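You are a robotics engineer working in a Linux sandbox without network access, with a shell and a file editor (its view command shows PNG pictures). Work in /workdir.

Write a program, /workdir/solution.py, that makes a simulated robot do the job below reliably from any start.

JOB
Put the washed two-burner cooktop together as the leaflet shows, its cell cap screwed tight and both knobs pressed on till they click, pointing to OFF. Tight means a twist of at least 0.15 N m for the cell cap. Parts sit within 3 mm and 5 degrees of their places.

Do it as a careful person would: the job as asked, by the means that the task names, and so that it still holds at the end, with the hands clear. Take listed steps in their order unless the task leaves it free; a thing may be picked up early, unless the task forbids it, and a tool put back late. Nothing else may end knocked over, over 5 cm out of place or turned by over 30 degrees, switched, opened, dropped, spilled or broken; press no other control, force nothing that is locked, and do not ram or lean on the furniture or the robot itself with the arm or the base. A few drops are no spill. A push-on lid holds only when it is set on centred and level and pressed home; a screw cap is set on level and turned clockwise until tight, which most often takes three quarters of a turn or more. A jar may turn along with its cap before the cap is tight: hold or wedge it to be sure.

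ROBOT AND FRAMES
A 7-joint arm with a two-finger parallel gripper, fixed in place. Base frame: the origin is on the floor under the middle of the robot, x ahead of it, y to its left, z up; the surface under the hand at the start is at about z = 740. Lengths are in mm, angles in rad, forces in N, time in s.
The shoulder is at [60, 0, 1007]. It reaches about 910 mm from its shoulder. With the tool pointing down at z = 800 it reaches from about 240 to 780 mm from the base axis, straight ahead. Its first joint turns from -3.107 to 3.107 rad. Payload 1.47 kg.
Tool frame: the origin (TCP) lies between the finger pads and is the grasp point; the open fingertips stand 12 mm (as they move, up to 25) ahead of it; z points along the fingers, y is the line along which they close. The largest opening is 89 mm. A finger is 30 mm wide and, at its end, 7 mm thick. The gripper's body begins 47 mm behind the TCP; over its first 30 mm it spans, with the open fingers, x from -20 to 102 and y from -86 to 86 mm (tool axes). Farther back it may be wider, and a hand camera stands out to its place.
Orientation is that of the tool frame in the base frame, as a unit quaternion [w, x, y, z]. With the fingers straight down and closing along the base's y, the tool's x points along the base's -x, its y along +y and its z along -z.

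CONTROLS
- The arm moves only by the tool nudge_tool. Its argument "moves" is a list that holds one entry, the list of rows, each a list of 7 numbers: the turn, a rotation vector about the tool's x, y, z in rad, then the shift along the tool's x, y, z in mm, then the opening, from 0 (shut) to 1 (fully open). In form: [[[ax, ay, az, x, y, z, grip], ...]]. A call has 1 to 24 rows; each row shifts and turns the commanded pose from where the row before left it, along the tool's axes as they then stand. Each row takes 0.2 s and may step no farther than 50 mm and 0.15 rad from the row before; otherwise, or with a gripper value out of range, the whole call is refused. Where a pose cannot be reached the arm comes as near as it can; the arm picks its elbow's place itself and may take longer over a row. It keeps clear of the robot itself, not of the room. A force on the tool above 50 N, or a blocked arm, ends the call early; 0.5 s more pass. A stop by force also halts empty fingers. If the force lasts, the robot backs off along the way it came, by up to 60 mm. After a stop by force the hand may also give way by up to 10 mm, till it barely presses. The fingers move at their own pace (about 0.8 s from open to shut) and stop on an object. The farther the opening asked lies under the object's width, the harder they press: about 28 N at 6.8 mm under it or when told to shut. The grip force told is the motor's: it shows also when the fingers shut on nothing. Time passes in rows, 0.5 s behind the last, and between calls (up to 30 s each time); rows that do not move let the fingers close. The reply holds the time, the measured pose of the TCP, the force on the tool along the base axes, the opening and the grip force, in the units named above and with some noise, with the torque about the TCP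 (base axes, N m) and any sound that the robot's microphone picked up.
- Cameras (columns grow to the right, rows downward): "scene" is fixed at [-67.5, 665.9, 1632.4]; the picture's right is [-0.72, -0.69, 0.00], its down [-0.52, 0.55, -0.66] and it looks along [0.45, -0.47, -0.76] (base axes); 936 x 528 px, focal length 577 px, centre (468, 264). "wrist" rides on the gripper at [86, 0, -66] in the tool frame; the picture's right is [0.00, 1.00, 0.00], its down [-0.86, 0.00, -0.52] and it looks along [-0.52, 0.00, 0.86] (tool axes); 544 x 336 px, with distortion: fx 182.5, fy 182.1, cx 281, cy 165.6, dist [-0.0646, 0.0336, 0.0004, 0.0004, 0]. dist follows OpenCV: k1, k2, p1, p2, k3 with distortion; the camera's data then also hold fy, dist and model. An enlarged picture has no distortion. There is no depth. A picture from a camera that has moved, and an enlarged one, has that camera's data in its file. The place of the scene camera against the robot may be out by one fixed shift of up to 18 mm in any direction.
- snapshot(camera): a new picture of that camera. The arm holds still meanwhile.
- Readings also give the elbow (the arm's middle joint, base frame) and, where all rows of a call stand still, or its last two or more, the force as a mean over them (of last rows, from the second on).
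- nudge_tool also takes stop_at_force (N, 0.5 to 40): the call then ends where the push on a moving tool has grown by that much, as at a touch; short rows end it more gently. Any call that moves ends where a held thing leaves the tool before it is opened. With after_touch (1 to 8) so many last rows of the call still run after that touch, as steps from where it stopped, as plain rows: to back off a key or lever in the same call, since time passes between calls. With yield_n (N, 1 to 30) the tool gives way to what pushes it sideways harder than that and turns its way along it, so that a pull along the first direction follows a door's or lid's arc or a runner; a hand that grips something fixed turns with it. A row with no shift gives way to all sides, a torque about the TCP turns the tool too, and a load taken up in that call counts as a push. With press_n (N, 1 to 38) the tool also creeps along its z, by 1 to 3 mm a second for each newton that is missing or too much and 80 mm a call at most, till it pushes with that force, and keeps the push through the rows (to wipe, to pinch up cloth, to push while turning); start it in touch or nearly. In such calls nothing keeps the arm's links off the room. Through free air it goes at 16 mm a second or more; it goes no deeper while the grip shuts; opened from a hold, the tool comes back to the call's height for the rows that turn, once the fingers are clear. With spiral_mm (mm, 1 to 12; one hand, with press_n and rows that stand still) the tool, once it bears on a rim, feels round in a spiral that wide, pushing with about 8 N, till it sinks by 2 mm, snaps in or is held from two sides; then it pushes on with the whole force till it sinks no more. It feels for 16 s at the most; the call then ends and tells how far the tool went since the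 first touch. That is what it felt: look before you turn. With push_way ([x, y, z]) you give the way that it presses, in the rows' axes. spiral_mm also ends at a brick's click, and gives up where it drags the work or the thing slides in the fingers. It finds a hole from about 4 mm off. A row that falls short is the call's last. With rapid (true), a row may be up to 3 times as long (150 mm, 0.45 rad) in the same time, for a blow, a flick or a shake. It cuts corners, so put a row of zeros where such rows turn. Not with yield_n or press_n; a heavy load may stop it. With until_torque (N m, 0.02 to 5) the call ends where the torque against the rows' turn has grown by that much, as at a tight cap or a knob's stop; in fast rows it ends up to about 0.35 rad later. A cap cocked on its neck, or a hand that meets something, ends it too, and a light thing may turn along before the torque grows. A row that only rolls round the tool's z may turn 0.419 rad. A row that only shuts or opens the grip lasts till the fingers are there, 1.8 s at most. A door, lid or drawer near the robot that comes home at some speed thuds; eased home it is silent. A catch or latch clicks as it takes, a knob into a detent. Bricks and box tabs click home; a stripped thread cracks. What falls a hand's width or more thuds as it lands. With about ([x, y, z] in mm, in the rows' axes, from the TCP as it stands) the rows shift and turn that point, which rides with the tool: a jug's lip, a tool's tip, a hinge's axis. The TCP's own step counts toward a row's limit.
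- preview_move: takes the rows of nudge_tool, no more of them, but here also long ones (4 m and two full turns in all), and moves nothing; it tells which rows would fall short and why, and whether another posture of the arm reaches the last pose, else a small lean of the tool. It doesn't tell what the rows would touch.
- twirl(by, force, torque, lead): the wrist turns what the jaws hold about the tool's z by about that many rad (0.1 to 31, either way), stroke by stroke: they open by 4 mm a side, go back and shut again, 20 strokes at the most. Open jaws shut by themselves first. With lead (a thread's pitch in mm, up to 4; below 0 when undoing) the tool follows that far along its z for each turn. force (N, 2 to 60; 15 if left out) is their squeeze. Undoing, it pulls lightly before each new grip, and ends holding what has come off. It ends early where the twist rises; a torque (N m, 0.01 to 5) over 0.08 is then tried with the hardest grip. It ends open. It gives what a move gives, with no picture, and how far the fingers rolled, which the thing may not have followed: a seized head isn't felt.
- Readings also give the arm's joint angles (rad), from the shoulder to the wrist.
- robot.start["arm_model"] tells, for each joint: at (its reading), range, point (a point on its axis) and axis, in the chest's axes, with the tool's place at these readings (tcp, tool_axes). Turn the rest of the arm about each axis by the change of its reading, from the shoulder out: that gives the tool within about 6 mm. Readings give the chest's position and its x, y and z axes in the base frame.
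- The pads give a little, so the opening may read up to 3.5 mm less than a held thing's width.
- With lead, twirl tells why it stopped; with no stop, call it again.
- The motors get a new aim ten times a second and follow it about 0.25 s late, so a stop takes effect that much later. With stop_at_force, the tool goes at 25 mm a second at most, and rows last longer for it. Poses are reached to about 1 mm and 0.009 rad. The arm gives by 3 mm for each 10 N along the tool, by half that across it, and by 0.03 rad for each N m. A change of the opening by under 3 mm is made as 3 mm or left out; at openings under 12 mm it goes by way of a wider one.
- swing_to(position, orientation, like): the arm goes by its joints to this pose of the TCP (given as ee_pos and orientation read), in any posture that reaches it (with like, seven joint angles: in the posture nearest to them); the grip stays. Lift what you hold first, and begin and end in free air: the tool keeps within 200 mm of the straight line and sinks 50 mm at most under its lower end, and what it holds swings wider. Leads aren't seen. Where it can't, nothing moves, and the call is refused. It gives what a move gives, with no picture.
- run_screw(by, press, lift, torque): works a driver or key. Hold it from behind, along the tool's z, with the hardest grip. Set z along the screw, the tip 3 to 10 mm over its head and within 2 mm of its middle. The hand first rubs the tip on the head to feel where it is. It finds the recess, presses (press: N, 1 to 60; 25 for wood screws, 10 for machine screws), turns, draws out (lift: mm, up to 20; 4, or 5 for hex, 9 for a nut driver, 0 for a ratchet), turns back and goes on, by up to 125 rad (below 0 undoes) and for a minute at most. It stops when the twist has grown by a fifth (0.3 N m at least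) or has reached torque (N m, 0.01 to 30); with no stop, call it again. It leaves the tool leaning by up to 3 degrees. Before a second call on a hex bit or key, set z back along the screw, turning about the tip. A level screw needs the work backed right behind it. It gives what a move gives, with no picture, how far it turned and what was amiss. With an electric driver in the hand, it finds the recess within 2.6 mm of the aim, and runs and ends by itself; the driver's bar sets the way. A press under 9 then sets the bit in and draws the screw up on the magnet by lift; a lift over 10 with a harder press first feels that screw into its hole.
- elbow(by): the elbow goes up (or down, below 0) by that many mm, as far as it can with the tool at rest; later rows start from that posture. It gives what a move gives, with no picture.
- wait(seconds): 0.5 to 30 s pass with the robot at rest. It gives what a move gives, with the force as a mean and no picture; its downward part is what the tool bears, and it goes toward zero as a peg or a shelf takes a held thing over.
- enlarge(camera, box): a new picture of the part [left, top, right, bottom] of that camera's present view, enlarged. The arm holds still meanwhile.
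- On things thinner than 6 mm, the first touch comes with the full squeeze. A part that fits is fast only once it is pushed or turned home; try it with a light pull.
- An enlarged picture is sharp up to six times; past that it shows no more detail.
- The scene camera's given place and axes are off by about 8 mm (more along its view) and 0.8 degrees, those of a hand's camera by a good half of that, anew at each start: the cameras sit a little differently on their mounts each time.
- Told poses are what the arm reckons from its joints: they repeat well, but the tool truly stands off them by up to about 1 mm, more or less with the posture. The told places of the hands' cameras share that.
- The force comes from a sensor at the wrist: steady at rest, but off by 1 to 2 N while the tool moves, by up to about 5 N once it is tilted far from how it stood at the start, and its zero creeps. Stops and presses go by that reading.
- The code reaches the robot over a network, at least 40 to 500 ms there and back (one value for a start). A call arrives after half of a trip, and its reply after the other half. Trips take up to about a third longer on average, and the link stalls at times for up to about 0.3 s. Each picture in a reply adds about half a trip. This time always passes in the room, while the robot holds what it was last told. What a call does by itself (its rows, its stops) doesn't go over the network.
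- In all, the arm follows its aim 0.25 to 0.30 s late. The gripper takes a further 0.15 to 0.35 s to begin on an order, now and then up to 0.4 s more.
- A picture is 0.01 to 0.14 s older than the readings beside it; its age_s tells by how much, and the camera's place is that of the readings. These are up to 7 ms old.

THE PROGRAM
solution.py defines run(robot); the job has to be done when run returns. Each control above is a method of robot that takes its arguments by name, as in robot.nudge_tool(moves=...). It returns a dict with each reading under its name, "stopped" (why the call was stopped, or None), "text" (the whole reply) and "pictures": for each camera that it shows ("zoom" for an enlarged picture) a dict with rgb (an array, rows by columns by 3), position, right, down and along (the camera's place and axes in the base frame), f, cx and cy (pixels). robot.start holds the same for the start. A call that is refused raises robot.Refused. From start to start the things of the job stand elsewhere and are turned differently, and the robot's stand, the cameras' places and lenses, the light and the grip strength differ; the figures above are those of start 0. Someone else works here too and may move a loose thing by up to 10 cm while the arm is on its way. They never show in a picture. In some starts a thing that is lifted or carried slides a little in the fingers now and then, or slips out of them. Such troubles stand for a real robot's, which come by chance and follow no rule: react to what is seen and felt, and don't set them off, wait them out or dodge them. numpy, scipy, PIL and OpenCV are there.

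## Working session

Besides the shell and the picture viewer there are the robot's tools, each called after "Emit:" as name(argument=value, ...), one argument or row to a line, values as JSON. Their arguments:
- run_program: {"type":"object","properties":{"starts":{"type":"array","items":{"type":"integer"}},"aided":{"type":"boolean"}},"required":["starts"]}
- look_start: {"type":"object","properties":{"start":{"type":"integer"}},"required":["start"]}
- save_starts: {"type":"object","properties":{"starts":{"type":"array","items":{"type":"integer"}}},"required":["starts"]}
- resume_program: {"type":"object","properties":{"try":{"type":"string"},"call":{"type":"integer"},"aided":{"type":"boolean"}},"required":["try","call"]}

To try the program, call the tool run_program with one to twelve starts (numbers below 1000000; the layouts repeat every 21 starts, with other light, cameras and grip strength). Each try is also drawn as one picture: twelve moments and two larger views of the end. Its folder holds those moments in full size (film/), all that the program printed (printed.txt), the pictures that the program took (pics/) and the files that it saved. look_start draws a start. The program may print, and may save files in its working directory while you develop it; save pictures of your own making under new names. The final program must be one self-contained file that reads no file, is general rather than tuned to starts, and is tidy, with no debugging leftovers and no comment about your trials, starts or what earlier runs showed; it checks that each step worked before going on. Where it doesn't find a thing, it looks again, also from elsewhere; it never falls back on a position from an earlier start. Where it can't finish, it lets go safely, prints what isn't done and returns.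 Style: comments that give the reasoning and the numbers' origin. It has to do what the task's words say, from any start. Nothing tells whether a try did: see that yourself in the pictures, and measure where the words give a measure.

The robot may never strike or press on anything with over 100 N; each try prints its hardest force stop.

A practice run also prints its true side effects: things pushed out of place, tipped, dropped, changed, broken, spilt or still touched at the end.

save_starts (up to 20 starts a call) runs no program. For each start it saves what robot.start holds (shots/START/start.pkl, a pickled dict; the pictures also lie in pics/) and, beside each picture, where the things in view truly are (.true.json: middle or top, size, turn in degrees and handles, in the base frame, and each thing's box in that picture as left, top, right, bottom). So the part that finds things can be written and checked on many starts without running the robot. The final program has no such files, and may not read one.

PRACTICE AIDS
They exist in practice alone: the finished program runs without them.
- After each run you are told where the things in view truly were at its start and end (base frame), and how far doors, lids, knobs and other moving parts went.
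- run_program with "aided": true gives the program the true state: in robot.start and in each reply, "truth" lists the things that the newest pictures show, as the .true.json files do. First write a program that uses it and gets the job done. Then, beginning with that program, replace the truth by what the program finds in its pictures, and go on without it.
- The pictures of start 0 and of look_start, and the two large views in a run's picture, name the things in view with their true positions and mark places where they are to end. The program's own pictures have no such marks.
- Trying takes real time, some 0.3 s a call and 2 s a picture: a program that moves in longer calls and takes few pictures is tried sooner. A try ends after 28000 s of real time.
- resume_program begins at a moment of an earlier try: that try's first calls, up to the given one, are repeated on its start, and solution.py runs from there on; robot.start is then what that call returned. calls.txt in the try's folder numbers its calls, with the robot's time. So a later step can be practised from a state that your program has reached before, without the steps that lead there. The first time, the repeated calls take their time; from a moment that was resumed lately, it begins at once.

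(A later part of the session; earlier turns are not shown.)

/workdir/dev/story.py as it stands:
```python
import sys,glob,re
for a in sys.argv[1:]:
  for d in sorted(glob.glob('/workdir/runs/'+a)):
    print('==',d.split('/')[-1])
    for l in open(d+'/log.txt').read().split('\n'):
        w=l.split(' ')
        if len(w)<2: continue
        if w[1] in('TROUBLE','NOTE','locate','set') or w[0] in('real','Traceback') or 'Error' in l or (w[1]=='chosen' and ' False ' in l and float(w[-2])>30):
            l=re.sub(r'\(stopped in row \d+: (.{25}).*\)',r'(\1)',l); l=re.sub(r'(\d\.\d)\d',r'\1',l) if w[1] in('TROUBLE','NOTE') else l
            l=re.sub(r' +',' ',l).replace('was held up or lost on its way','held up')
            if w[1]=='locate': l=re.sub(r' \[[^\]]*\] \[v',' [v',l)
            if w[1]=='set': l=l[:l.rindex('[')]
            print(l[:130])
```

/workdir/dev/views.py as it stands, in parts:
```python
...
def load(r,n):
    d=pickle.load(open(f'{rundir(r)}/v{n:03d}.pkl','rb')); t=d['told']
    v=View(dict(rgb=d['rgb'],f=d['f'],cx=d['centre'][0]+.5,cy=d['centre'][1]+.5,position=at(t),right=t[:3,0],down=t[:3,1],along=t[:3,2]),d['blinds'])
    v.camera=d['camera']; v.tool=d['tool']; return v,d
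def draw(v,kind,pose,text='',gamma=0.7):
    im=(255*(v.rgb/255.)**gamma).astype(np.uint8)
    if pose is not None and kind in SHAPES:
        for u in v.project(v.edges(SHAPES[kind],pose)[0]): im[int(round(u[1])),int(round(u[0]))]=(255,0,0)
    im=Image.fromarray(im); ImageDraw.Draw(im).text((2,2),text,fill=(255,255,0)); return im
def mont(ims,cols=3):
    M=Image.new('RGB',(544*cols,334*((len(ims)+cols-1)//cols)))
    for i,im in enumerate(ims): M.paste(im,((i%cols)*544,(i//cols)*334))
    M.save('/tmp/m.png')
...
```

```bash
cd /workdir && python3 dev/story.py 018_start{9,17,18}; grep -A40 "dropped small ring" runs/018_start0/log.txt | cut -c1-150
```

```text
== 018_start9
0s NOTE mode A /workdir/runs/018_start9
114s NOTE FAILED small ring the small ring is not where it was
158s NOTE toppled small cup [241.8 430.5 816.1 ] 1.8
178s locate small cup [235.35 443.38 757.05] 0.97 0.71 134.41 [v15]
210s set down [241.89 430.58 739.84] 0.00 0.00 [0.14 0.07 0.13] 
229s NOTE RECOVERED small cup True
240s set down [241.89 430.58 739.84] 0.00 0.00 [ 0.34 0.56 -0.04] 
272s NOTE toppled cell [500.4 545.8 817.2] 1.8
294s locate cell [482.28 530.15 751.89] 1.55 0.65 86.29 [v29]
331s TROUBLE the cell held up (the force on the tool cha) [491.7 466.7 803.9] 26.0
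339s TROUBLE the cell held up (the force on the tool cha) [490.7 466.4 804.8] 26.0
356s set down [500.48 545.88 741.14] 0.10 0.00 [-0.19 0.32 -0.07] 
381s locate cell [499.31 545.59 764.7 ] 0.00 0.78 150.47 [v38]
401s NOTE RECOVERED cell True
415s set down [502.51 459.49 739.84] 0.00 0.00 [ 0.4 0.42 -0.08] 
446s NOTE toppled large ring [261.3 159.5 813.0] 1.8
465s locate large ring [209.89 196.51 748.59] 3.14 0.81 359.25 [v48]
465s chosen large ring [ 0.89 240.31 766.72 0.76 -0.72 0.82] False 98.33 1
501s set down [261.36 159.53 785.82] 1.20 20.20 [-0.13 -0.38 0.35] 
522s locate large ring [259.39 203.91 748.51] 0.00 0.80 295.82 [v55]
543s NOTE RECOVERED large ring True
554s set down [261.36 159.53 739.84] 0.00 0.00 [ 0.07 -0.25 0.42] 
587s NOTE toppled large cup [269.7 34.9 815.2] 1.8
605s locate large cup [290.15 6.08 756.52] 0.00 0.82 269.63 [v65]
628s NOTE RECOVERED large cup True
638s set down [269.78 34.93 739.84] 0.00 0.00 [ 0.1 -0.1 0.27] 
666s NOTE toppled small cover [225.2 294.4 766.1] 1.3
682s locate small cover [203.3 262.46 747.23] 0.00 0.87 94.16 [v75]
703s NOTE RECOVERED small cover True
713s set down [225.23 294.41 739.84] 0.00 0.00 [ 0.21 0.47 -0.01] 
752s NOTE toppled knob [ 536.7 -359.3 812.2] 1.8
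784s locate knob [ 585.95 -444.77 752.29] 2.13 0.79 120.60 [v85]
784s chosen knob [ -0.71 689.03 769.17 0.45 0.03 -1.51] False 48.10 1
832s set down [ 536.73 -359.35 750.93] 0.65 0.00 [ 0.23 -0.08 0.04] 
854s locate knob [ 533.88 -363.21 752.32] 0.00 0.71 150.15 [v92]
892s NOTE RECOVERED knob True
904s set down [ 536.73 -359.35 739.84] 0.00 0.00 [ 0.3 -0.21 -0.64] 
932s NOTE toppled cap [ 395.8 -540.1 766.0] 1.3
950s locate cap [ 437.09 -510.76 751.95] 3.14 0.67 164.27 [v102]
950s chosen cap [ -0.92 635.47 770.4 -1.05 0.06 -1.63] False 98.95 1
968s TROUBLE row 1 steps farther than a row can; nothing moved [ 445.4 -503.2 768.4] 60.0
991s locate cap [ 436.86 -510.84 750.19] 3.14 0.67 164.90 [v107]
991s chosen cap [ -0.95 632.59 768.64 1.03 -0.18 1.4 ] False 99.47 1
1030s set down [ 395.87 -540.18 786.34] 1.20 26.92 [ 0.02 -0.21 -0.17] 
1052s locate cap [ 466.09 -496.84 750.81] 3.13 0.68 168.30 [v114]
1052s chosen cap [ -0.91 639.27 765.92 1.04 -0.14 1.43] False 97.68 1
1075s TROUBLE row 1 steps farther than a row can; nothing moved [ 455.9 -508.7 766.1] 59.7
1097s locate cap [ 465.93 -496.75 750.68] 3.13 0.67 165.58 [v119]
1097s chosen cap [ -0.91 638.89 765.79 1.04 -0.16 1.42] False 97.60 1
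1113s TROUBLE the cap has been turned [ 398.9 -534.3 801. ] 59.7
1119s chosen cap [ -0.86 640.91 766.11 -1.05 -0.02 -1.55] False 98.02 1
1131s TROUBLE row 1 steps farther than a row can; nothing moved [ 475.5 -483.9 765.3] 59.7
1153s locate cap [ 465.95 -496.92 750.34] 3.14 0.68 169.10 [v125]
1153s chosen cap [ -0.9 639.77 768.79 1.04 -0.15 1.42] False 99.51 1
1176s TROUBLE row 1 steps farther than a row can; nothing moved [ 456.4 -505.7 769.5] 59.7
1197s locate cap [ 465.97 -496.93 750.65] 3.13 0.68 168.20 [v130]
1197s chosen cap [ -0.91 639.08 765.76 1.04 -0.15 1.42] False 97.65 1
1217s TROUBLE the fingers did not get down to the cap [ 418.9 -534.4 793. ] 59.7
1238s locate cap [ 465.86 -496.86 750.74] 3.13 0.66 160.87 [v134]
1238s chosen cap [ -0.87 640.28 769.19 -1.05 -0.1 -1.47] False 104.41 1
1249s TROUBLE the cap has been turned [ 516.4 -444.8 804.1] 59.7
1254s chosen cap [ -0.91 639.36 768.82 1.04 -0.17 1.4 ] False 99.87 1
1267s TROUBLE row 1 steps farther than a row can; nothing moved [ 458.1 -506.1 769.5] 60.0
1289s locate cap [ 465.94 -496.75 750.85] 3.14 0.65 155.34 [v140]
1289s chosen cap [ -0.87 638.21 769.3 -1.01 -0.28 -1.3 ] False 104.07 1
1306s TROUBLE row 1 steps farther than a row can; nothing moved [ 472.1 -487.4 768.5] 60.0
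1327s locate cap [ 466. -496.84 750.32] 3.13 0.67 164.96 [v145]
1327s chosen cap [ -0.87 641.8 768.77 -1.05 0.02 -1.59] False 99.10 1
1339s TROUBLE the cap has been turned [ 523.7 -450.8 804.4] 60.0
1345s chosen cap [ -0.89 627.81 767.73 0.1 -0.89 0.11] False 112.48 1
1355s TROUBLE the fingers did not get down to the cap [ 441.6 -453.1 796.9] 60.0
1355s NOTE FAILED cap the fingers did not get down to the cap
1398s NOTE toppled large cover [ 481.9 -265. 772.1] 1.3
1466s NOTE FAILED large cover no loose large cover was found
real 1958 cpu 296
== 018_start17
0s NOTE mode A /workdir/runs/018_start17
143s NOTE FAILED large ring the large ring held up (the held thing left the t)
179s NOTE toppled small ring [ 237.2 -243.8 812.3] 1.8
202s locate small ring [ 233.88 -244.38 763.4 ] 1.57 0.71 175.55 [v16]
238s set down [ 237.25 -243.84 743.26] 0.10 1.74 [-0.35 0.09 0.32] 
271s locate small ring [ 238.43 -243.79 749.11] 0.00 0.71 113.05 [v23]
295s NOTE RECOVERED small ring True
308s set down [ 237.25 -243.84 739.91] 0.00 0.00 [ 0.32 -0.45 -0.14] 
347s NOTE toppled small cover [252.3 -23.0 813.1] 1.8
367s locate small cover [236.1 12. 748.01] 3.10 0.68 120.72 [v33]
390s locate large ring [280.88 72.82 749.35] 0.00 0.60 164.61 [v35]
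390s chosen small cover [ 0. 178.27 767.82 1.03 0.18 1.75] False 101.84 1
412s TROUBLE row 1 steps farther than a row can; nothing moved [238.3 0.8 766.7] 63.6
439s locate small cover [236.01 12.1 747.97] 3.10 0.69 123.15 [v40]
439s chosen small cover [ 0.13 181.06 767.77 -0.96 0.43 -2. ] False 103.54 1
450s TROUBLE the small cover has been turned [256.9 81.8 802.4] 63.6
458s chosen small cover [ 0.01 175.91 767.63 1.05 0. 1.57] False 103.36 1
464s TROUBLE the small cover has been turned [236. -60.1 802.6] 63.6
471s chosen small cover [ 0.13 180.63 767.63 -0.97 0.4 -1.96] False 103.53 1
478s TROUBLE the small cover has been turned [254.3 81.2 801.9] 63.6
485s chosen small cover [ 0.01 175.75 767.5 1.05 -0.01 1.56] False 103.35 1
492s TROUBLE the small cover has been turned [235.4 -59.3 801.3] 63.6
499s chosen small cover [ 0.13 180.4 766.68 -0.97 0.39 -1.96] False 103.52 1
518s chosen small cover [ -0.94 398.81 791.98 0.69 -0.56 -2.23] False 31.36 1
547s set down [ 313.05 -321.21 785.21] 1.20 26.06 [-0.11 -0.07 0.59] 
576s locate small cover [ 233.8 -316.07 746.77] 3.14 0.72 75.61 [v51]
576s chosen small cover [ -1.04 352.2 766.58 -0.74 -0.74 -0.79] False 103.18 1
595s TROUBLE the fingers did not get down to the small cover [ 234.8 -299.4 771.7] 63.9
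618s locate small cover [ 233.33 -316.55 748.79] 3.12 0.59 66.11 [v55]
618s chosen small cover [ -1.09 370.76 768.6 0.58 0.87 2.56] False 105.33 1
634s TROUBLE the small cover has been turned [ 225.5 -388.5 803.8] 63.9
642s chosen small cover [ -1.08 371.47 767.36 0.41 0.97 2.74] False 102.10 1
681s set down [ 318.89 -377.29 785.37] 1.20 26.20 [0.03 0.28 0.61] 
705s locate small cover [ 307.42 -387.85 747.08] 0.00 0.81 69.19 [v63]
727s NOTE RECOVERED small cover True
742s set down [ 313.05 -321.21 739.91] 0.00 0.00 [ 0.12 0.06 -0.44] 
776s NOTE toppled large cover [ 233.2 -370.2 772.2] 1.3
794s locate large cover [ 238.32 -330.57 747.96] 0.00 0.64 59.93 [v73]
819s NOTE RECOVERED large cover True
832s set down [ 233.24 -370.2 739.91] 0.00 0.00 [-0.21 -0.49 0.18] 
848s NOTE FAILED cap the fingers did not get down to the cap
889s NOTE toppled small cup [282.5 193.3 815.8] 1.8
909s locate small cup [284.49 178.28 757.14] 0.00 0.77 151.36 [v84]
932s NOTE RECOVERED small cup True
946s set down [282.56 193.36 739.91] 0.00 0.00 [ 0.33 -0. 0.15] 
958s NOTE FAILED large cup the large cup is not where it was
1009s NOTE toppled cell [499. 264.1 758.4] 1.3
1030s locate cell [503.31 282.92 753.01] 1.56 0.69 102.22 [v95]
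1030s chosen cell [ 0.57 528.05 770.62 -0.22 0.2 0.83] False 30.33 4
1067s set down [514.88 338.79 743.11] 0.25 0.00 [ 2.71 -0.13 10.91] 
1094s locate cell [525.94 315.51 754.02] 1.55 0.65 91.95 [v102]
1094s chosen cell [ 0.59 562.63 771.65 0.3 -0.01 -1.6 ] False 32.14 1
1126s TROUBLE the cell held up (the arm was blocked (fore) [529. 327.8 800. ] 25.2
1141s set down [514.88 338.79 743.13] 0.25 0.00 [ 0.26 0.06 18.92] 
1169s locate cell [527.22 328.24 764.72] 0.00 0.74 135.24 [v110]
1192s NOTE RECOVERED cell True
1207s set down [499. 264.11 739.91] 0.00 0.00 [-0.03 -0.21 0.03] 
1241s NOTE toppled knob [564.5 490.2 812.1] 1.8
1271s locate knob [537.63 341.48 752.53] 2.13 0.73 94.06 [v120]
1271s chosen knob [ 0.62 583.55 768.85 -0.02 -0.75 -0.03] False 56.22 1
1324s set down [514.88 338.79 754.3 ] 0.70 2.57 [-0.21 -0.2 0.45] 
1348s locate knob [513.8 346.44 753.09] 0.00 0.63 121.02 [v127]
1392s NOTE RECOVERED knob True
1408s set down [514.88 338.79 739.91] 0.00 0.00 [0.35 0.25 1.09] 
real 1765 cpu 246
== 018_start18
0s NOTE mode A /workdir/runs/018_start18
118s NOTE FAILED large cup the large cup is not where it was
154s NOTE toppled cell [522.5 546.5 817.1] 1.8
175s locate cell [517.32 510.92 752.44] 1.56 0.75 122.14 [v15]
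175s chosen cell [ 0.84 686.03 770.04 0.3 0.03 -1.46] False 30.58 1
207s set down [501.91 450.1 743.51] 0.25 0.00 [-0.23 0.37 18.54] 
235s locate cell [505.62 451.51 765.5 ] 0.00 0.79 152.82 [v22]
255s NOTE RECOVERED cell True
267s set down [501.91 450.1 740.3 ] 0.00 0.00 [ 0.05 0.78 -0.05] 
304s NOTE toppled knob [ 471.4 -516.0 764.4] 1.3
336s locate knob [ 456.81 -540.58 753.25] 2.13 0.71 107.69 [v32]
336s chosen knob [ -0.94 670.69 770.13 0.45 0.01 -1.54] False 48.12 1
387s set down [ 501.9 -537.44 751.35] 0.65 0.00 [-0.74 -0.49 0.7 ] 
409s locate knob [ 506.95 -534.21 751.94] 0.00 0.73 162.01 [v39]
446s NOTE RECOVERED knob True
458s set down [ 471.41 -516.09 740.3 ] 0.00 0.00 [ 0.53 -0.57 0.46] 
493s NOTE toppled small cover [266.3 221.9 766.8] 1.3
510s locate small cover [262.63 190.42 747.37] 0.00 0.86 98.18 [v49]
532s NOTE RECOVERED small cover True
543s set down [266.32 221.94 740.3 ] 0.00 0.00 [-0.03 -0.13 -0.28] 
563s NOTE FAILED cap the fingers did not get down to the cap
598s NOTE toppled small cup [297.2 17.8 815.4] 1.8
620s locate small cup [319.94 25.87 756.87] 0.96 0.72 138.25 [v60]
644s locate large cup [ 389.8 -100.08 829.52] 1.44 0.33 -10.81 [v62]
667s locate large cup [388.88 102.13 808.7 ] 1.57 0.38 11.61 [v64]
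689s locate large cup [ 223.81 -103.51 755.57] 0.00 0.87 243.26 [v66]
689s TROUBLE the hand cannot get to where the small cup needs it [234.7 -88.1 888.1] 88.8
700s TROUBLE the hand cannot get to where the small cup needs it [ 327.8 -134.7 1059.8] 88.8
702s TROUBLE the hand cannot get to where the small cup needs it [ 327.8 -134.7 1059.8] 88.8
704s TROUBLE the hand cannot get to where the small cup needs it [ 327.8 -134.7 1059.8] 88.8
707s TROUBLE the hand cannot get to where the small cup needs it [ 327.8 -134.7 1059.8] 88.8
709s TROUBLE the hand cannot get to where the small cup needs it [ 327.8 -134.7 1059.8] 88.8
711s NOTE FAILED small cup the parts do not stay in place
743s NOTE toppled small ring [297.1 -72.9 813.7] 1.8
762s locate small ring [339.08 -70.04 747.65] 0.00 0.80 224.03 [v71]
785s NOTE RECOVERED small ring True
805s set down [318.99 -73.13 741.17] 0.00 0.87 [-0.43 0.27 -0.02] 
838s NOTE toppled large ring [246.2 101.8 773.4] 1.3
855s locate large ring [238.93 90.87 748.41] 0.00 0.85 324.74 [v81]
877s NOTE RECOVERED large ring True
889s set down [246.21 101.8 740.3 ] 0.00 0.00 [ 0.1 -0. -0.29] 
922s NOTE toppled large cover [ 272.9 -218.3 814.6] 1.8
940s locate large cover [ 233.77 -254.91 747.02] 3.12 0.74 126.45 [v91]
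940s chosen large cover [ -0.95 302.12 765.85 -0.83 -0.64 -0.91] False 97.06 1
957s TROUBLE row 1 steps farther than a row can; nothing moved [ 236.1 -244.6 766.8] 75.8
981s locate large cover [ 233.8 -254.69 746.9 ] 3.13 0.78 162.94 [v96]
981s chosen large cover [ -1. 311.91 765.73 0.98 0.39 1.95] False 100.82 2
1023s set down [ 272.92 -218.37 789. ] 1.20 23.92 [ 0.35 -0.13 0.77] 
1048s locate large cover [ 228.18 -219.24 747.51] 0.00 0.85 86.18 [v103]
1069s NOTE RECOVERED large cover True
1081s set down [ 272.92 -218.37 740.3 ] 0.00 0.00 [-0.39 0.01 -0.29] 
real 1486 cpu 228
733s NOTE dropped small ring [ 403.89 -163.72  830.39]
733s TROUBLE the small ring was held up or lost on its way (out of reach) [ 402.9 -163.3  902.8] 0.00
740s scan - [ 403.47 -163.8   838.93] 0 0.75 [-165.9, 69.0, 1187.8] [v61]
740s stock large cover [-0.06 -0.69 -0.52] 0.84
745s scan - [ 403.47 -163.8   838.93] 2.40 0.90 [210.8, -21.0, 1262.9] [v62]
745s guess small ring [ 671.73 -307.2   753.89] [ 667.49 -292.79  752.38] 2.12 0.23 1.29
756s scan - [ 403.47 -163.8   838.93] -1.40 0.60 [157.0, 279.1, 1042.9] [v63]
760s scan - [ 403.47 -163.8   838.93] 0 1.00 [10.0, 271.1, 1120.0] [v64]
764s scan - [ 403.47 -163.8   838.93] 1.40 1.00 [67.0, 82.9, 1293.2] [v65]
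764s guess small ring [ 672.14 -306.51  753.89] [ 668.28 -301.27  753.59] 1.19 0.22 3.84
772s measure large ring [581.05 150.16 842.84] -0.48 [ 0.88 -0.01 -0.56] 0.91 tipped 0.00 -0.59 -0.00 [v66]
777s measure small cup [ 580.87 -150.15  816.44] -0.48 [ 0.38 -0.32 -0.95] 0.90 tipped 0.00 -0.99 0.00 [v67]
781s measure cap [660.14   0.43 815.39] 1.20 [-0.2   0.17  0.  ] 0.77 tipped 0.00 0.02 0.01 [v68]
786s scan - [ 330.    0. 1007.] 0 1.00 [-164.8, -155.1, 1123.9] [v69]
788s scan - [ 312.4   212.59 1007.  ] 0 1.00 [-80.0, -227.1, 1140.0] [v70]
792s scan - [ 272.41  474.64 1007.  ] 0 1.00 [38.1, -124.0, 1276.9] [v71]
795s scan - [ 335.39  708.35 1007.  ] 0 1.00 [95.0, 111.0, 1281.0] [v72]
798s scan - [ 521.99  525.9  1007.  ] 0 1.00 [97.0, 44.0, 1299.0] [v73]
801s scan - [ 691.86  345.19 1007.  ] 0 1.00 [124.0, 47.1, 1294.1] [v74]
806s scan - [ 691.86 -345.19 1007.  ] 0 1.00 [142.0, -14.1, 1292.9] [v75]
806s guess small ring [ 658.05 -303.04  753.89] [ 653.21 -294.74  755.1 ] 1.66 0.17 -46.67
812s scan - [ 521.99 -525.9  1007.  ] 0 1.00 [105.0, -38.1, 1298.9] [v76]
812s guess small ring [ 668.78 -291.25  753.89] [ 682.09 -267.21  756.43] 0.80 0.21 0.13
817s scan - [ 335.39 -708.35 1007.  ] 0 1.00 [175.0, -87.0, 1267.0] [v77]
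820s scan - [ 272.41 -474.64 1007.  ] 0 1.00 [-114.0, 30.0, 1247.1] [v78]
824s scan - [ 312.4  -212.59 1007.  ] 0 1.00 [-208.0, 42.9, 1129.9] [v79]
827s scan - [ 580.49 -149.83  815.39] 0 1.00 [-50.9, -40.9, 1279.8] [v80]
827s guess small ring [ 666.81 -307.94  753.89] [ 662.9  -294.61  751.96] 1.94 0.26 -4.58
833s scan - [580.17 150.17 815.39] 0 1.00 [-24.9, -63.2, 1284.9] [v81]
838s scan - [ 330.    0. 1007.] 2.40 1.00 [77.9, -92.1, 1289.1] [v82]
842s scan - [ 312.4   212.59 1007.  ] 2.40 1.00 [186.9, -28.0, 1275.0] [v83]
891s scan - [ 272.41 -474.64 1007.  ] 2.40 1.00 [125.1, -212.2, 1205.0] [v84]
891s guess small ring [ 680.25 -293.92  753.89] [ 675.55 -272.84  753.26] 2.36 0.33 1.22
897s scan - [ 312.4  -212.59 1007.  ] 2.40 1.00 [115.1, -66.9, 1291.9] [v85]
897s guess small ring [ 675.6  -292.39  753.89] [ 671.89 -294.54  752.2 ] 2.23 0.31 0.98
903s scan - [ 580.49 -149.83  815.39] 2.40 1.00 [258.8, -104.0, 1201.9] [v86]
903s guess small ring [ 663.85 -310.43  753.89] [ 667.52 -295.7   753.67] 1.82 0.17 -32.50
910s scan - [580.17 150.17 815.39] 2.40 1.00 [286.1, 9.0, 1200.0] [v87]
real 1289 cpu 126
```

```bash
cd /workdir && python3 - <<'E'
exec(open('/workdir/dev/views.py').read().split("if __name__")[0])
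ims=[]
for r,ns in [('018_start3',(52,53,54,59,60,61)),('018_start12',(13,14,15)),('018_start5',(100,101,130))]:
    for n in ns:
        v,d=load(r,n); ims.append(draw(v,d['kind'],d['pose'],f"{r} {n} {d['tag']}"))
mont(ims,3)
E
```

```text
(no output)
```

View /tmp/m.png

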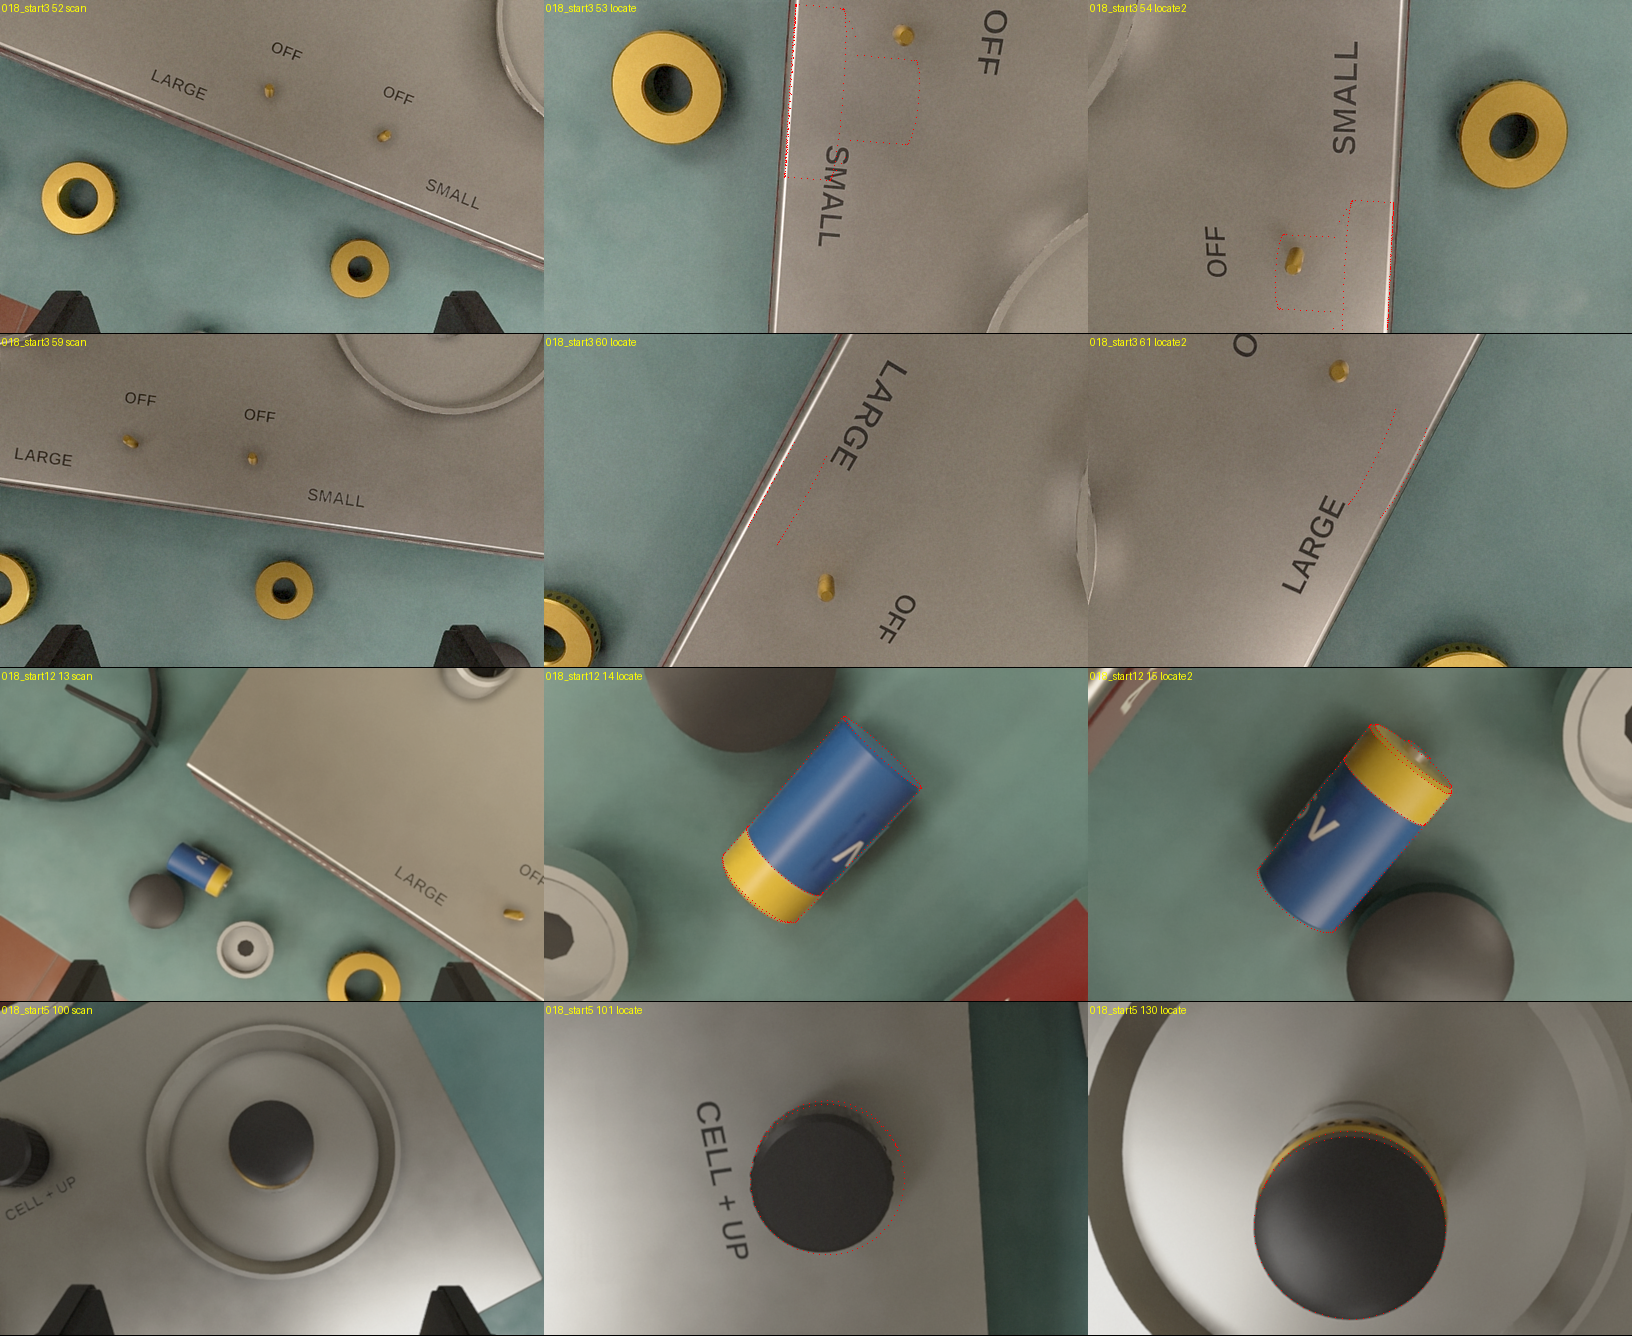

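```bash
cd /workdir; wc -l src/*; cat src/a_geom.py
```

```text
  266 src/a_geom.py
  350 src/b_vision.py
  226 src/c_arm.py
  151 src/d_room.py
  240 src/e_eyes.py
  114 src/f_grasp.py
  170 src/g_hand.py
  218 src/h_job.py
 1735 total
"""Puts the two-burner cooktop together in the order of its leaflet.

Every part is found with the hand camera by laying a model of its edges over
enlarged pictures. The same fit tells how a part sits in the fingers and
whether it has ended on its seat. Lengths are in mm, angles in rad, and poses
are 4 x 4 matrices in the base frame.
"""
import functools
import itertools

import cv2
import numpy as np
from scipy.optimize import least_squares
from scipy.spatial.transform import Rotation

X, Y, Z = np.eye(3)
TABLE_Z = 740.0                           # from the robot's description
SHOULDER = np.array([60.0, 0.0, 1007.0])  # likewise
MAX_OPENING = 88.8                        # as the open gripper reads


class Trouble(Exception):
    """A step did not work; the text says what was seen or felt."""


class Missing(Trouble):
    """A search of the whole table found nothing, so a further attempt is of no use."""


# ---------------------------------------------------------------- geometry

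def turn(vector):
    return Rotation.from_rotvec(vector).as_matrix()


def turn_of(matrix):
    return Rotation.from_matrix(matrix).as_rotvec()


def frame(position=(0, 0, 0), axes=np.eye(3)):
    pose = np.eye(4)
    pose[:3, :3], pose[:3, 3] = axes, position
    return pose


def upright(position, yaw=0.0):
    return frame(position, turn(Z * yaw))


def shifted(pose, by):
    return frame(by) @ pose


def spun(pose, vector, about):
    axes = turn(vector)
    return frame(about - axes @ about, axes) @ pose


def carry(pose, points):
    return points @ pose[:3, :3].T + pose[:3, 3]


def at(pose):
    return pose[:3, 3]


def yaw_of(pose):
    return np.arctan2(pose[1, 0] - pose[0, 1], pose[0, 0] + pose[1, 1])


def tilt_of(pose):
    return np.arccos(np.clip(pose[2, 2], -1, 1))


def apart(a, b):
    """Level distance between two poses."""
    return np.linalg.norm(at(a)[:2] - at(b)[:2])


def heading(angle):
    return np.array([np.cos(angle), np.sin(angle), 0.0])


def bearing(point):
    """The direction of a point from the arm's first axis."""
    return np.arctan2(point[1] - SHOULDER[1], point[0] - SHOULDER[0])


def wrap(angle, period=2 * np.pi):
    return (angle + period / 2) % period - period / 2


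def pointing_down(yaw, lean=0.0):
    """Tool axes: x (the camera's side) along yaw, and the fingers leaning
    toward that side about the closing line, which so stays level."""
    return turn(Z * yaw) @ np.diag([1.0, -1.0, -1.0]) @ turn(Y * lean)


def grid(reach, step, axes=(X, Y)):
    """Shifts of up to reach along each of the axes."""
    line = np.arange(-int(reach / step), int(reach / step) + 1) * step
    return np.array(list(itertools.product(line, repeat=len(axes)))) @ np.array(axes)


def crosses_box(points, eye, low, high):
    """Which of the sight lines from the points to the eye pass through a box."""
    way = eye - points
    way[np.abs(way) < 1e-9] = 1e-9
    a, b = (low - points) / way, (high - points) / way
    enter, leave = np.minimum(a, b).max(1), np.maximum(a, b).min(1)
    return (enter < leave) & (leave > 0) & (enter < 1)


# ------------------------------------------------------------------ shapes

BLACK, STEEL, YELLOW, BLUE = range(4)


class Shape:
    """A turned body, given by its (radius, height) outline, with upright plates on it.

    The origin is the middle of its foot. `rims` are the outline's corners that
    show as edges from above, `under` those that show only from the side or
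    from below. A plate is (direction, half thickness, outline); `marks` are
    printed lines. `paint` gives its colours, each from a height upward.
    """
    CELL = 0.25  # mm; raster for the test of what the body hides

    def __init__(self, outline, paint, rims, under=(), plates=(), marks=(), period=None):
        self.outline = np.array(outline, float)
        self.plates = [(heading(a), half, np.array(o, float)) for a, half, o in plates]
        self.period = period  # the turn after which it looks the same; None if round
        corners = np.vstack([self.outline] + [o for _, _, o in self.plates])
        self.radius, self.height = corners.max(0)
        self.middle = Z * self.height / 2
        self.spacing = self.radius / 16 + 0.3
        self.masks = [self._raster(o) for o in [self.outline] + [o for _, _, o in self.plates]]
        pieces = [self._circle(*self.outline[i]) for i in rims]
        pieces += [self._line(a, b) for a, b in marks]
        for way, half, o in self.plates:
            for side in (-half, half):
                face = o[:, :1] * way + o[:, 1:] * Z + side * np.cross(Z, way)
                pieces += [self._line(a, b) for a, b in zip(face, np.roll(face, -1, 0))]
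            top = o[o[:, 1] == o[:, 1].max()]
            for middle in top[:, :1] * way + top[:, 1:] * Z:
                across = half * np.cross(Z, way)
                pieces.append(self._line(middle - across, middle + across))
        self.upper = np.vstack(pieces)
        self.all_round = np.vstack(pieces + [self._circle(*self.outline[i]) for i in under])
        sides = list(zip(self.outline, np.roll(self.outline, -1, 0)))
        self.walls = [(a, b) for a, b in sides if a[0] > 0 and b[1] > a[1] + 3]
        faces = np.vstack([self._face(a, b) for a, b in sides if np.linalg.norm(b - a) > 4 and a[0] + b[0] > 0])
        self.faces, self.normals = faces[:, :3], faces[:, 3:]
        self.paint = np.array([paint[max(z for z in paint if z <= point[2])] for point in self.faces])
        # Points on its outside, one for each cube of a quarter of its radius.
        points = np.vstack([self.all_round] + [self._circle(r, z) for r, z in self.outline])[:, :3]
        cubes = np.round(points / [self.radius / 4, self.radius / 4, 1])
        self.skin = points[np.unique(cubes, axis=0, return_index=True)[1]]

    def _raster(self, outline):
        size = np.array([self.height + 2, 2 * self.radius + 2]) / self.CELL
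        mask = np.zeros(size.astype(int), np.uint8)
        cv2.fillPoly(mask, [np.round((outline + [self.radius + 1, 1]) / self.CELL).astype(np.int32)], 1)
        return cv2.erode(mask, np.ones((3, 3), np.uint8)) > 0

    def _circle(self, radius, height):
        angle = np.linspace(0, 2 * np.pi, max(16, int(2 * np.pi * radius / self.spacing)), endpoint=False)
        c, s, zero = np.cos(angle), np.sin(angle), 0 * angle
        return np.c_[radius * c, radius * s, zero + height, -s, c, zero]

    def _face(self, a, b):
        """Points and outward normals on the face that one side of the outline sweeps."""
        length = np.linalg.norm(b - a)
        shares = [0.5] if length < 10 else [0.25, 0.75]
        circles = np.vstack([self._circle(*(a + share * (b - a)))[::4] for share in shares])
        dr, dz = (b - a) / length
        return np.c_[circles[:, :3], dz * np.cross(circles[:, 3:], Z) - dr * Z]

    def _line(self, a, b):
        a, b = np.array(a, float), np.array(b, float)
        length = np.linalg.norm(b - a)
        n = max(1, int(length / self.spacing))
        share = (np.arange(n)[:, None] + 0.5) / n
        return np.c_[a + share * (b - a), np.tile((b - a) / length, (n, 1))]

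    def _filled(self, mask, u, z):
        rows = np.clip(np.round((z + 1) / self.CELL).astype(int), 0, mask.shape[0] - 1)
        cols = np.clip(np.round((u + self.radius + 1) / self.CELL).astype(int), 0, mask.shape[1] - 1)
        return mask[rows, cols]

    def hides(self, points, eye):
        """Which points (own axes) the body hides from the eye."""
        way = eye - points
        way /= np.linalg.norm(way, axis=1, keepdims=True)
        steps = np.geomspace(8.5, 2.2 * self.radius + self.height, 36) - 8  # closest near the point
        q = points[:, None] + way[:, None] * steps[:, None]
        solid = self._filled(self.masks[0], np.hypot(q[..., 0], q[..., 1]), q[..., 2])
        for (along, half, _), mask in zip(self.plates, self.masks[1:]):
            within = np.abs(q @ np.cross(Z, along)) < half - 0.2
            solid |= within & self._filled(mask, q @ along, q[..., 2])
        return solid.any(1)

    def edges(self, eye, every=1):
        """Points and tangents of the edges that an eye (own axes) sees, its walls' outlines included."""
        distance, side = np.hypot(eye[0], eye[1]), np.arctan2(eye[1], eye[0])
        pieces = [self.upper if eye[2] > 0.6 * distance else self.all_round]
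        for a, b in self.walls:
            level_radius = a[0] + (b[0] - a[0]) / (b[1] - a[1]) * (eye[2] - a[1])  # of its cone, at the eye
            if distance > 1.2 * abs(level_radius):
                for sign in (-1, 1):
                    way = heading(side + sign * np.arccos(level_radius / distance))
                    pieces.append(self._line(a[0] * way + a[1] * Z, b[0] * way + b[1] * Z))
        edges = np.vstack(pieces)[::every]
        edges = edges[~self.hides(edges[:, :3], eye)]
        return edges[:, :3], edges[:, 3:]


# All outlines were measured on enlarged pictures, to about 0.2 mm.

def cup_shape(r, stem):
    return Shape([(0, 0), (stem, 0), (stem, 16), (stem + 4, 16), (r, 20), (r, 32), (r - 3, 32),
                  (r - 4, 31), (r - 4, 25), (stem - 4.3, 25), (0, 25)],
                 {0: STEEL}, rims=[4, 5, 6, 7, 9], under=[1, 2])


def ring_shape(r, bore):
    return Shape([(bore, 0), (r - 7.6, 0), (r - 6.4, 1.2), (r - 6.4, 6), (r, 6), (r, 16), (r - 1, 17),
                  (bore + 1, 17), (bore, 16)], {0: YELLOW}, rims=[4, 5, 6, 7, 8], under=[0, 1, 2, 3])


def cover_shape(r, spigot):
    return Shape([(0, 0), (spigot - 1.2, 0), (spigot, 1.2), (spigot, 6), (r, 6), (r, 13), (r / 2, 14.5), (0, 15)],
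                 {0: BLACK}, rims=[4, 5], under=[1, 2, 3])


def socket_shape(bore):
    return Shape([(bore, 0), (21, 0), (21, 16), (19, 18), (bore + 1.6, 18), (bore, 16.4)],
                 {0: STEEL}, rims=[1, 2, 3, 4, 5])


PRONG = [(43, 66), (44, 60), (86, 53), (84, 14), (95.5, 10), (98, 52), (97, 66)]
POINTER = [(3, -1.7, 25.6), (16.1, -1.7, 25.6), (16.1, 1.7, 25.6), (3, 1.7, 25.6)]
SHAPES = {
    "cell": Shape([(0, 0), (13, 0), (13, 37), (13, 47), (12, 48), (3.5, 48), (3.5, 50), (0, 50)],
                  {0: BLUE, 37: YELLOW}, rims=[1, 2, 3, 4, 6]),
    "cap": Shape([(19, 0), (21, 0), (21, 20), (19, 22), (0, 22), (0, 19), (17.5, 19), (17.5, 1.5)],
                 {0: BLACK}, rims=[1, 2, 3], under=[0, 6, 7]),
    "drip ring": Shape([(21.7, 0), (72, 0), (80, 16.3), (76.6, 16.3), (70, 1.5), (25, 1.5), (24.5, 8), (21.7, 8)],
                       {0: STEEL}, rims=[2, 3, 4, 6, 7], under=[0, 1]),
    "large cup": cup_shape(28, 15),
    "small cup": cup_shape(22, 11),
    "large ring": ring_shape(30, 16),
    "small ring": ring_shape(24, 10),
    "large cover": cover_shape(29, 15.6),
    "small cover": cover_shape(23, 9.6),
    "pot stand": Shape([(82, 0), (87, 0), (87, 14), (82, 14)], {0: BLACK}, rims=[0, 1, 2, 3],
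                       plates=[(k * np.pi / 2, 2.5, PRONG) for k in range(4)], period=np.pi / 2),
    "knob": Shape([(0, 0), (19, 0.5), (19, 6.3), (17, 8.4), (0, 8.4)], {0: BLACK}, rims=[1, 2, 3],
                  plates=[(0, 7, [(-17, 8.4), (17, 8.4), (17, 24.3), (-17, 24.3)])], period=2 * np.pi,
                  marks=list(zip(POINTER, POINTER[1:] + POINTER[:1]))),
    "large socket": socket_shape(15.4),
    "small socket": socket_shape(11.4),
    "holder": Shape([(13.6, 0), (17.2, 0), (17.2, 8), (16.2, 9), (14.6, 9), (13.6, 8)],
                    {0: BLACK}, rims=[1, 2, 3, 4, 5]),
    "spindle": Shape([(0, 0), (3, 0), (3, 11.8), (2, 14), (0, 14)], {0: YELLOW}, rims=[1, 2, 3]),
}
```

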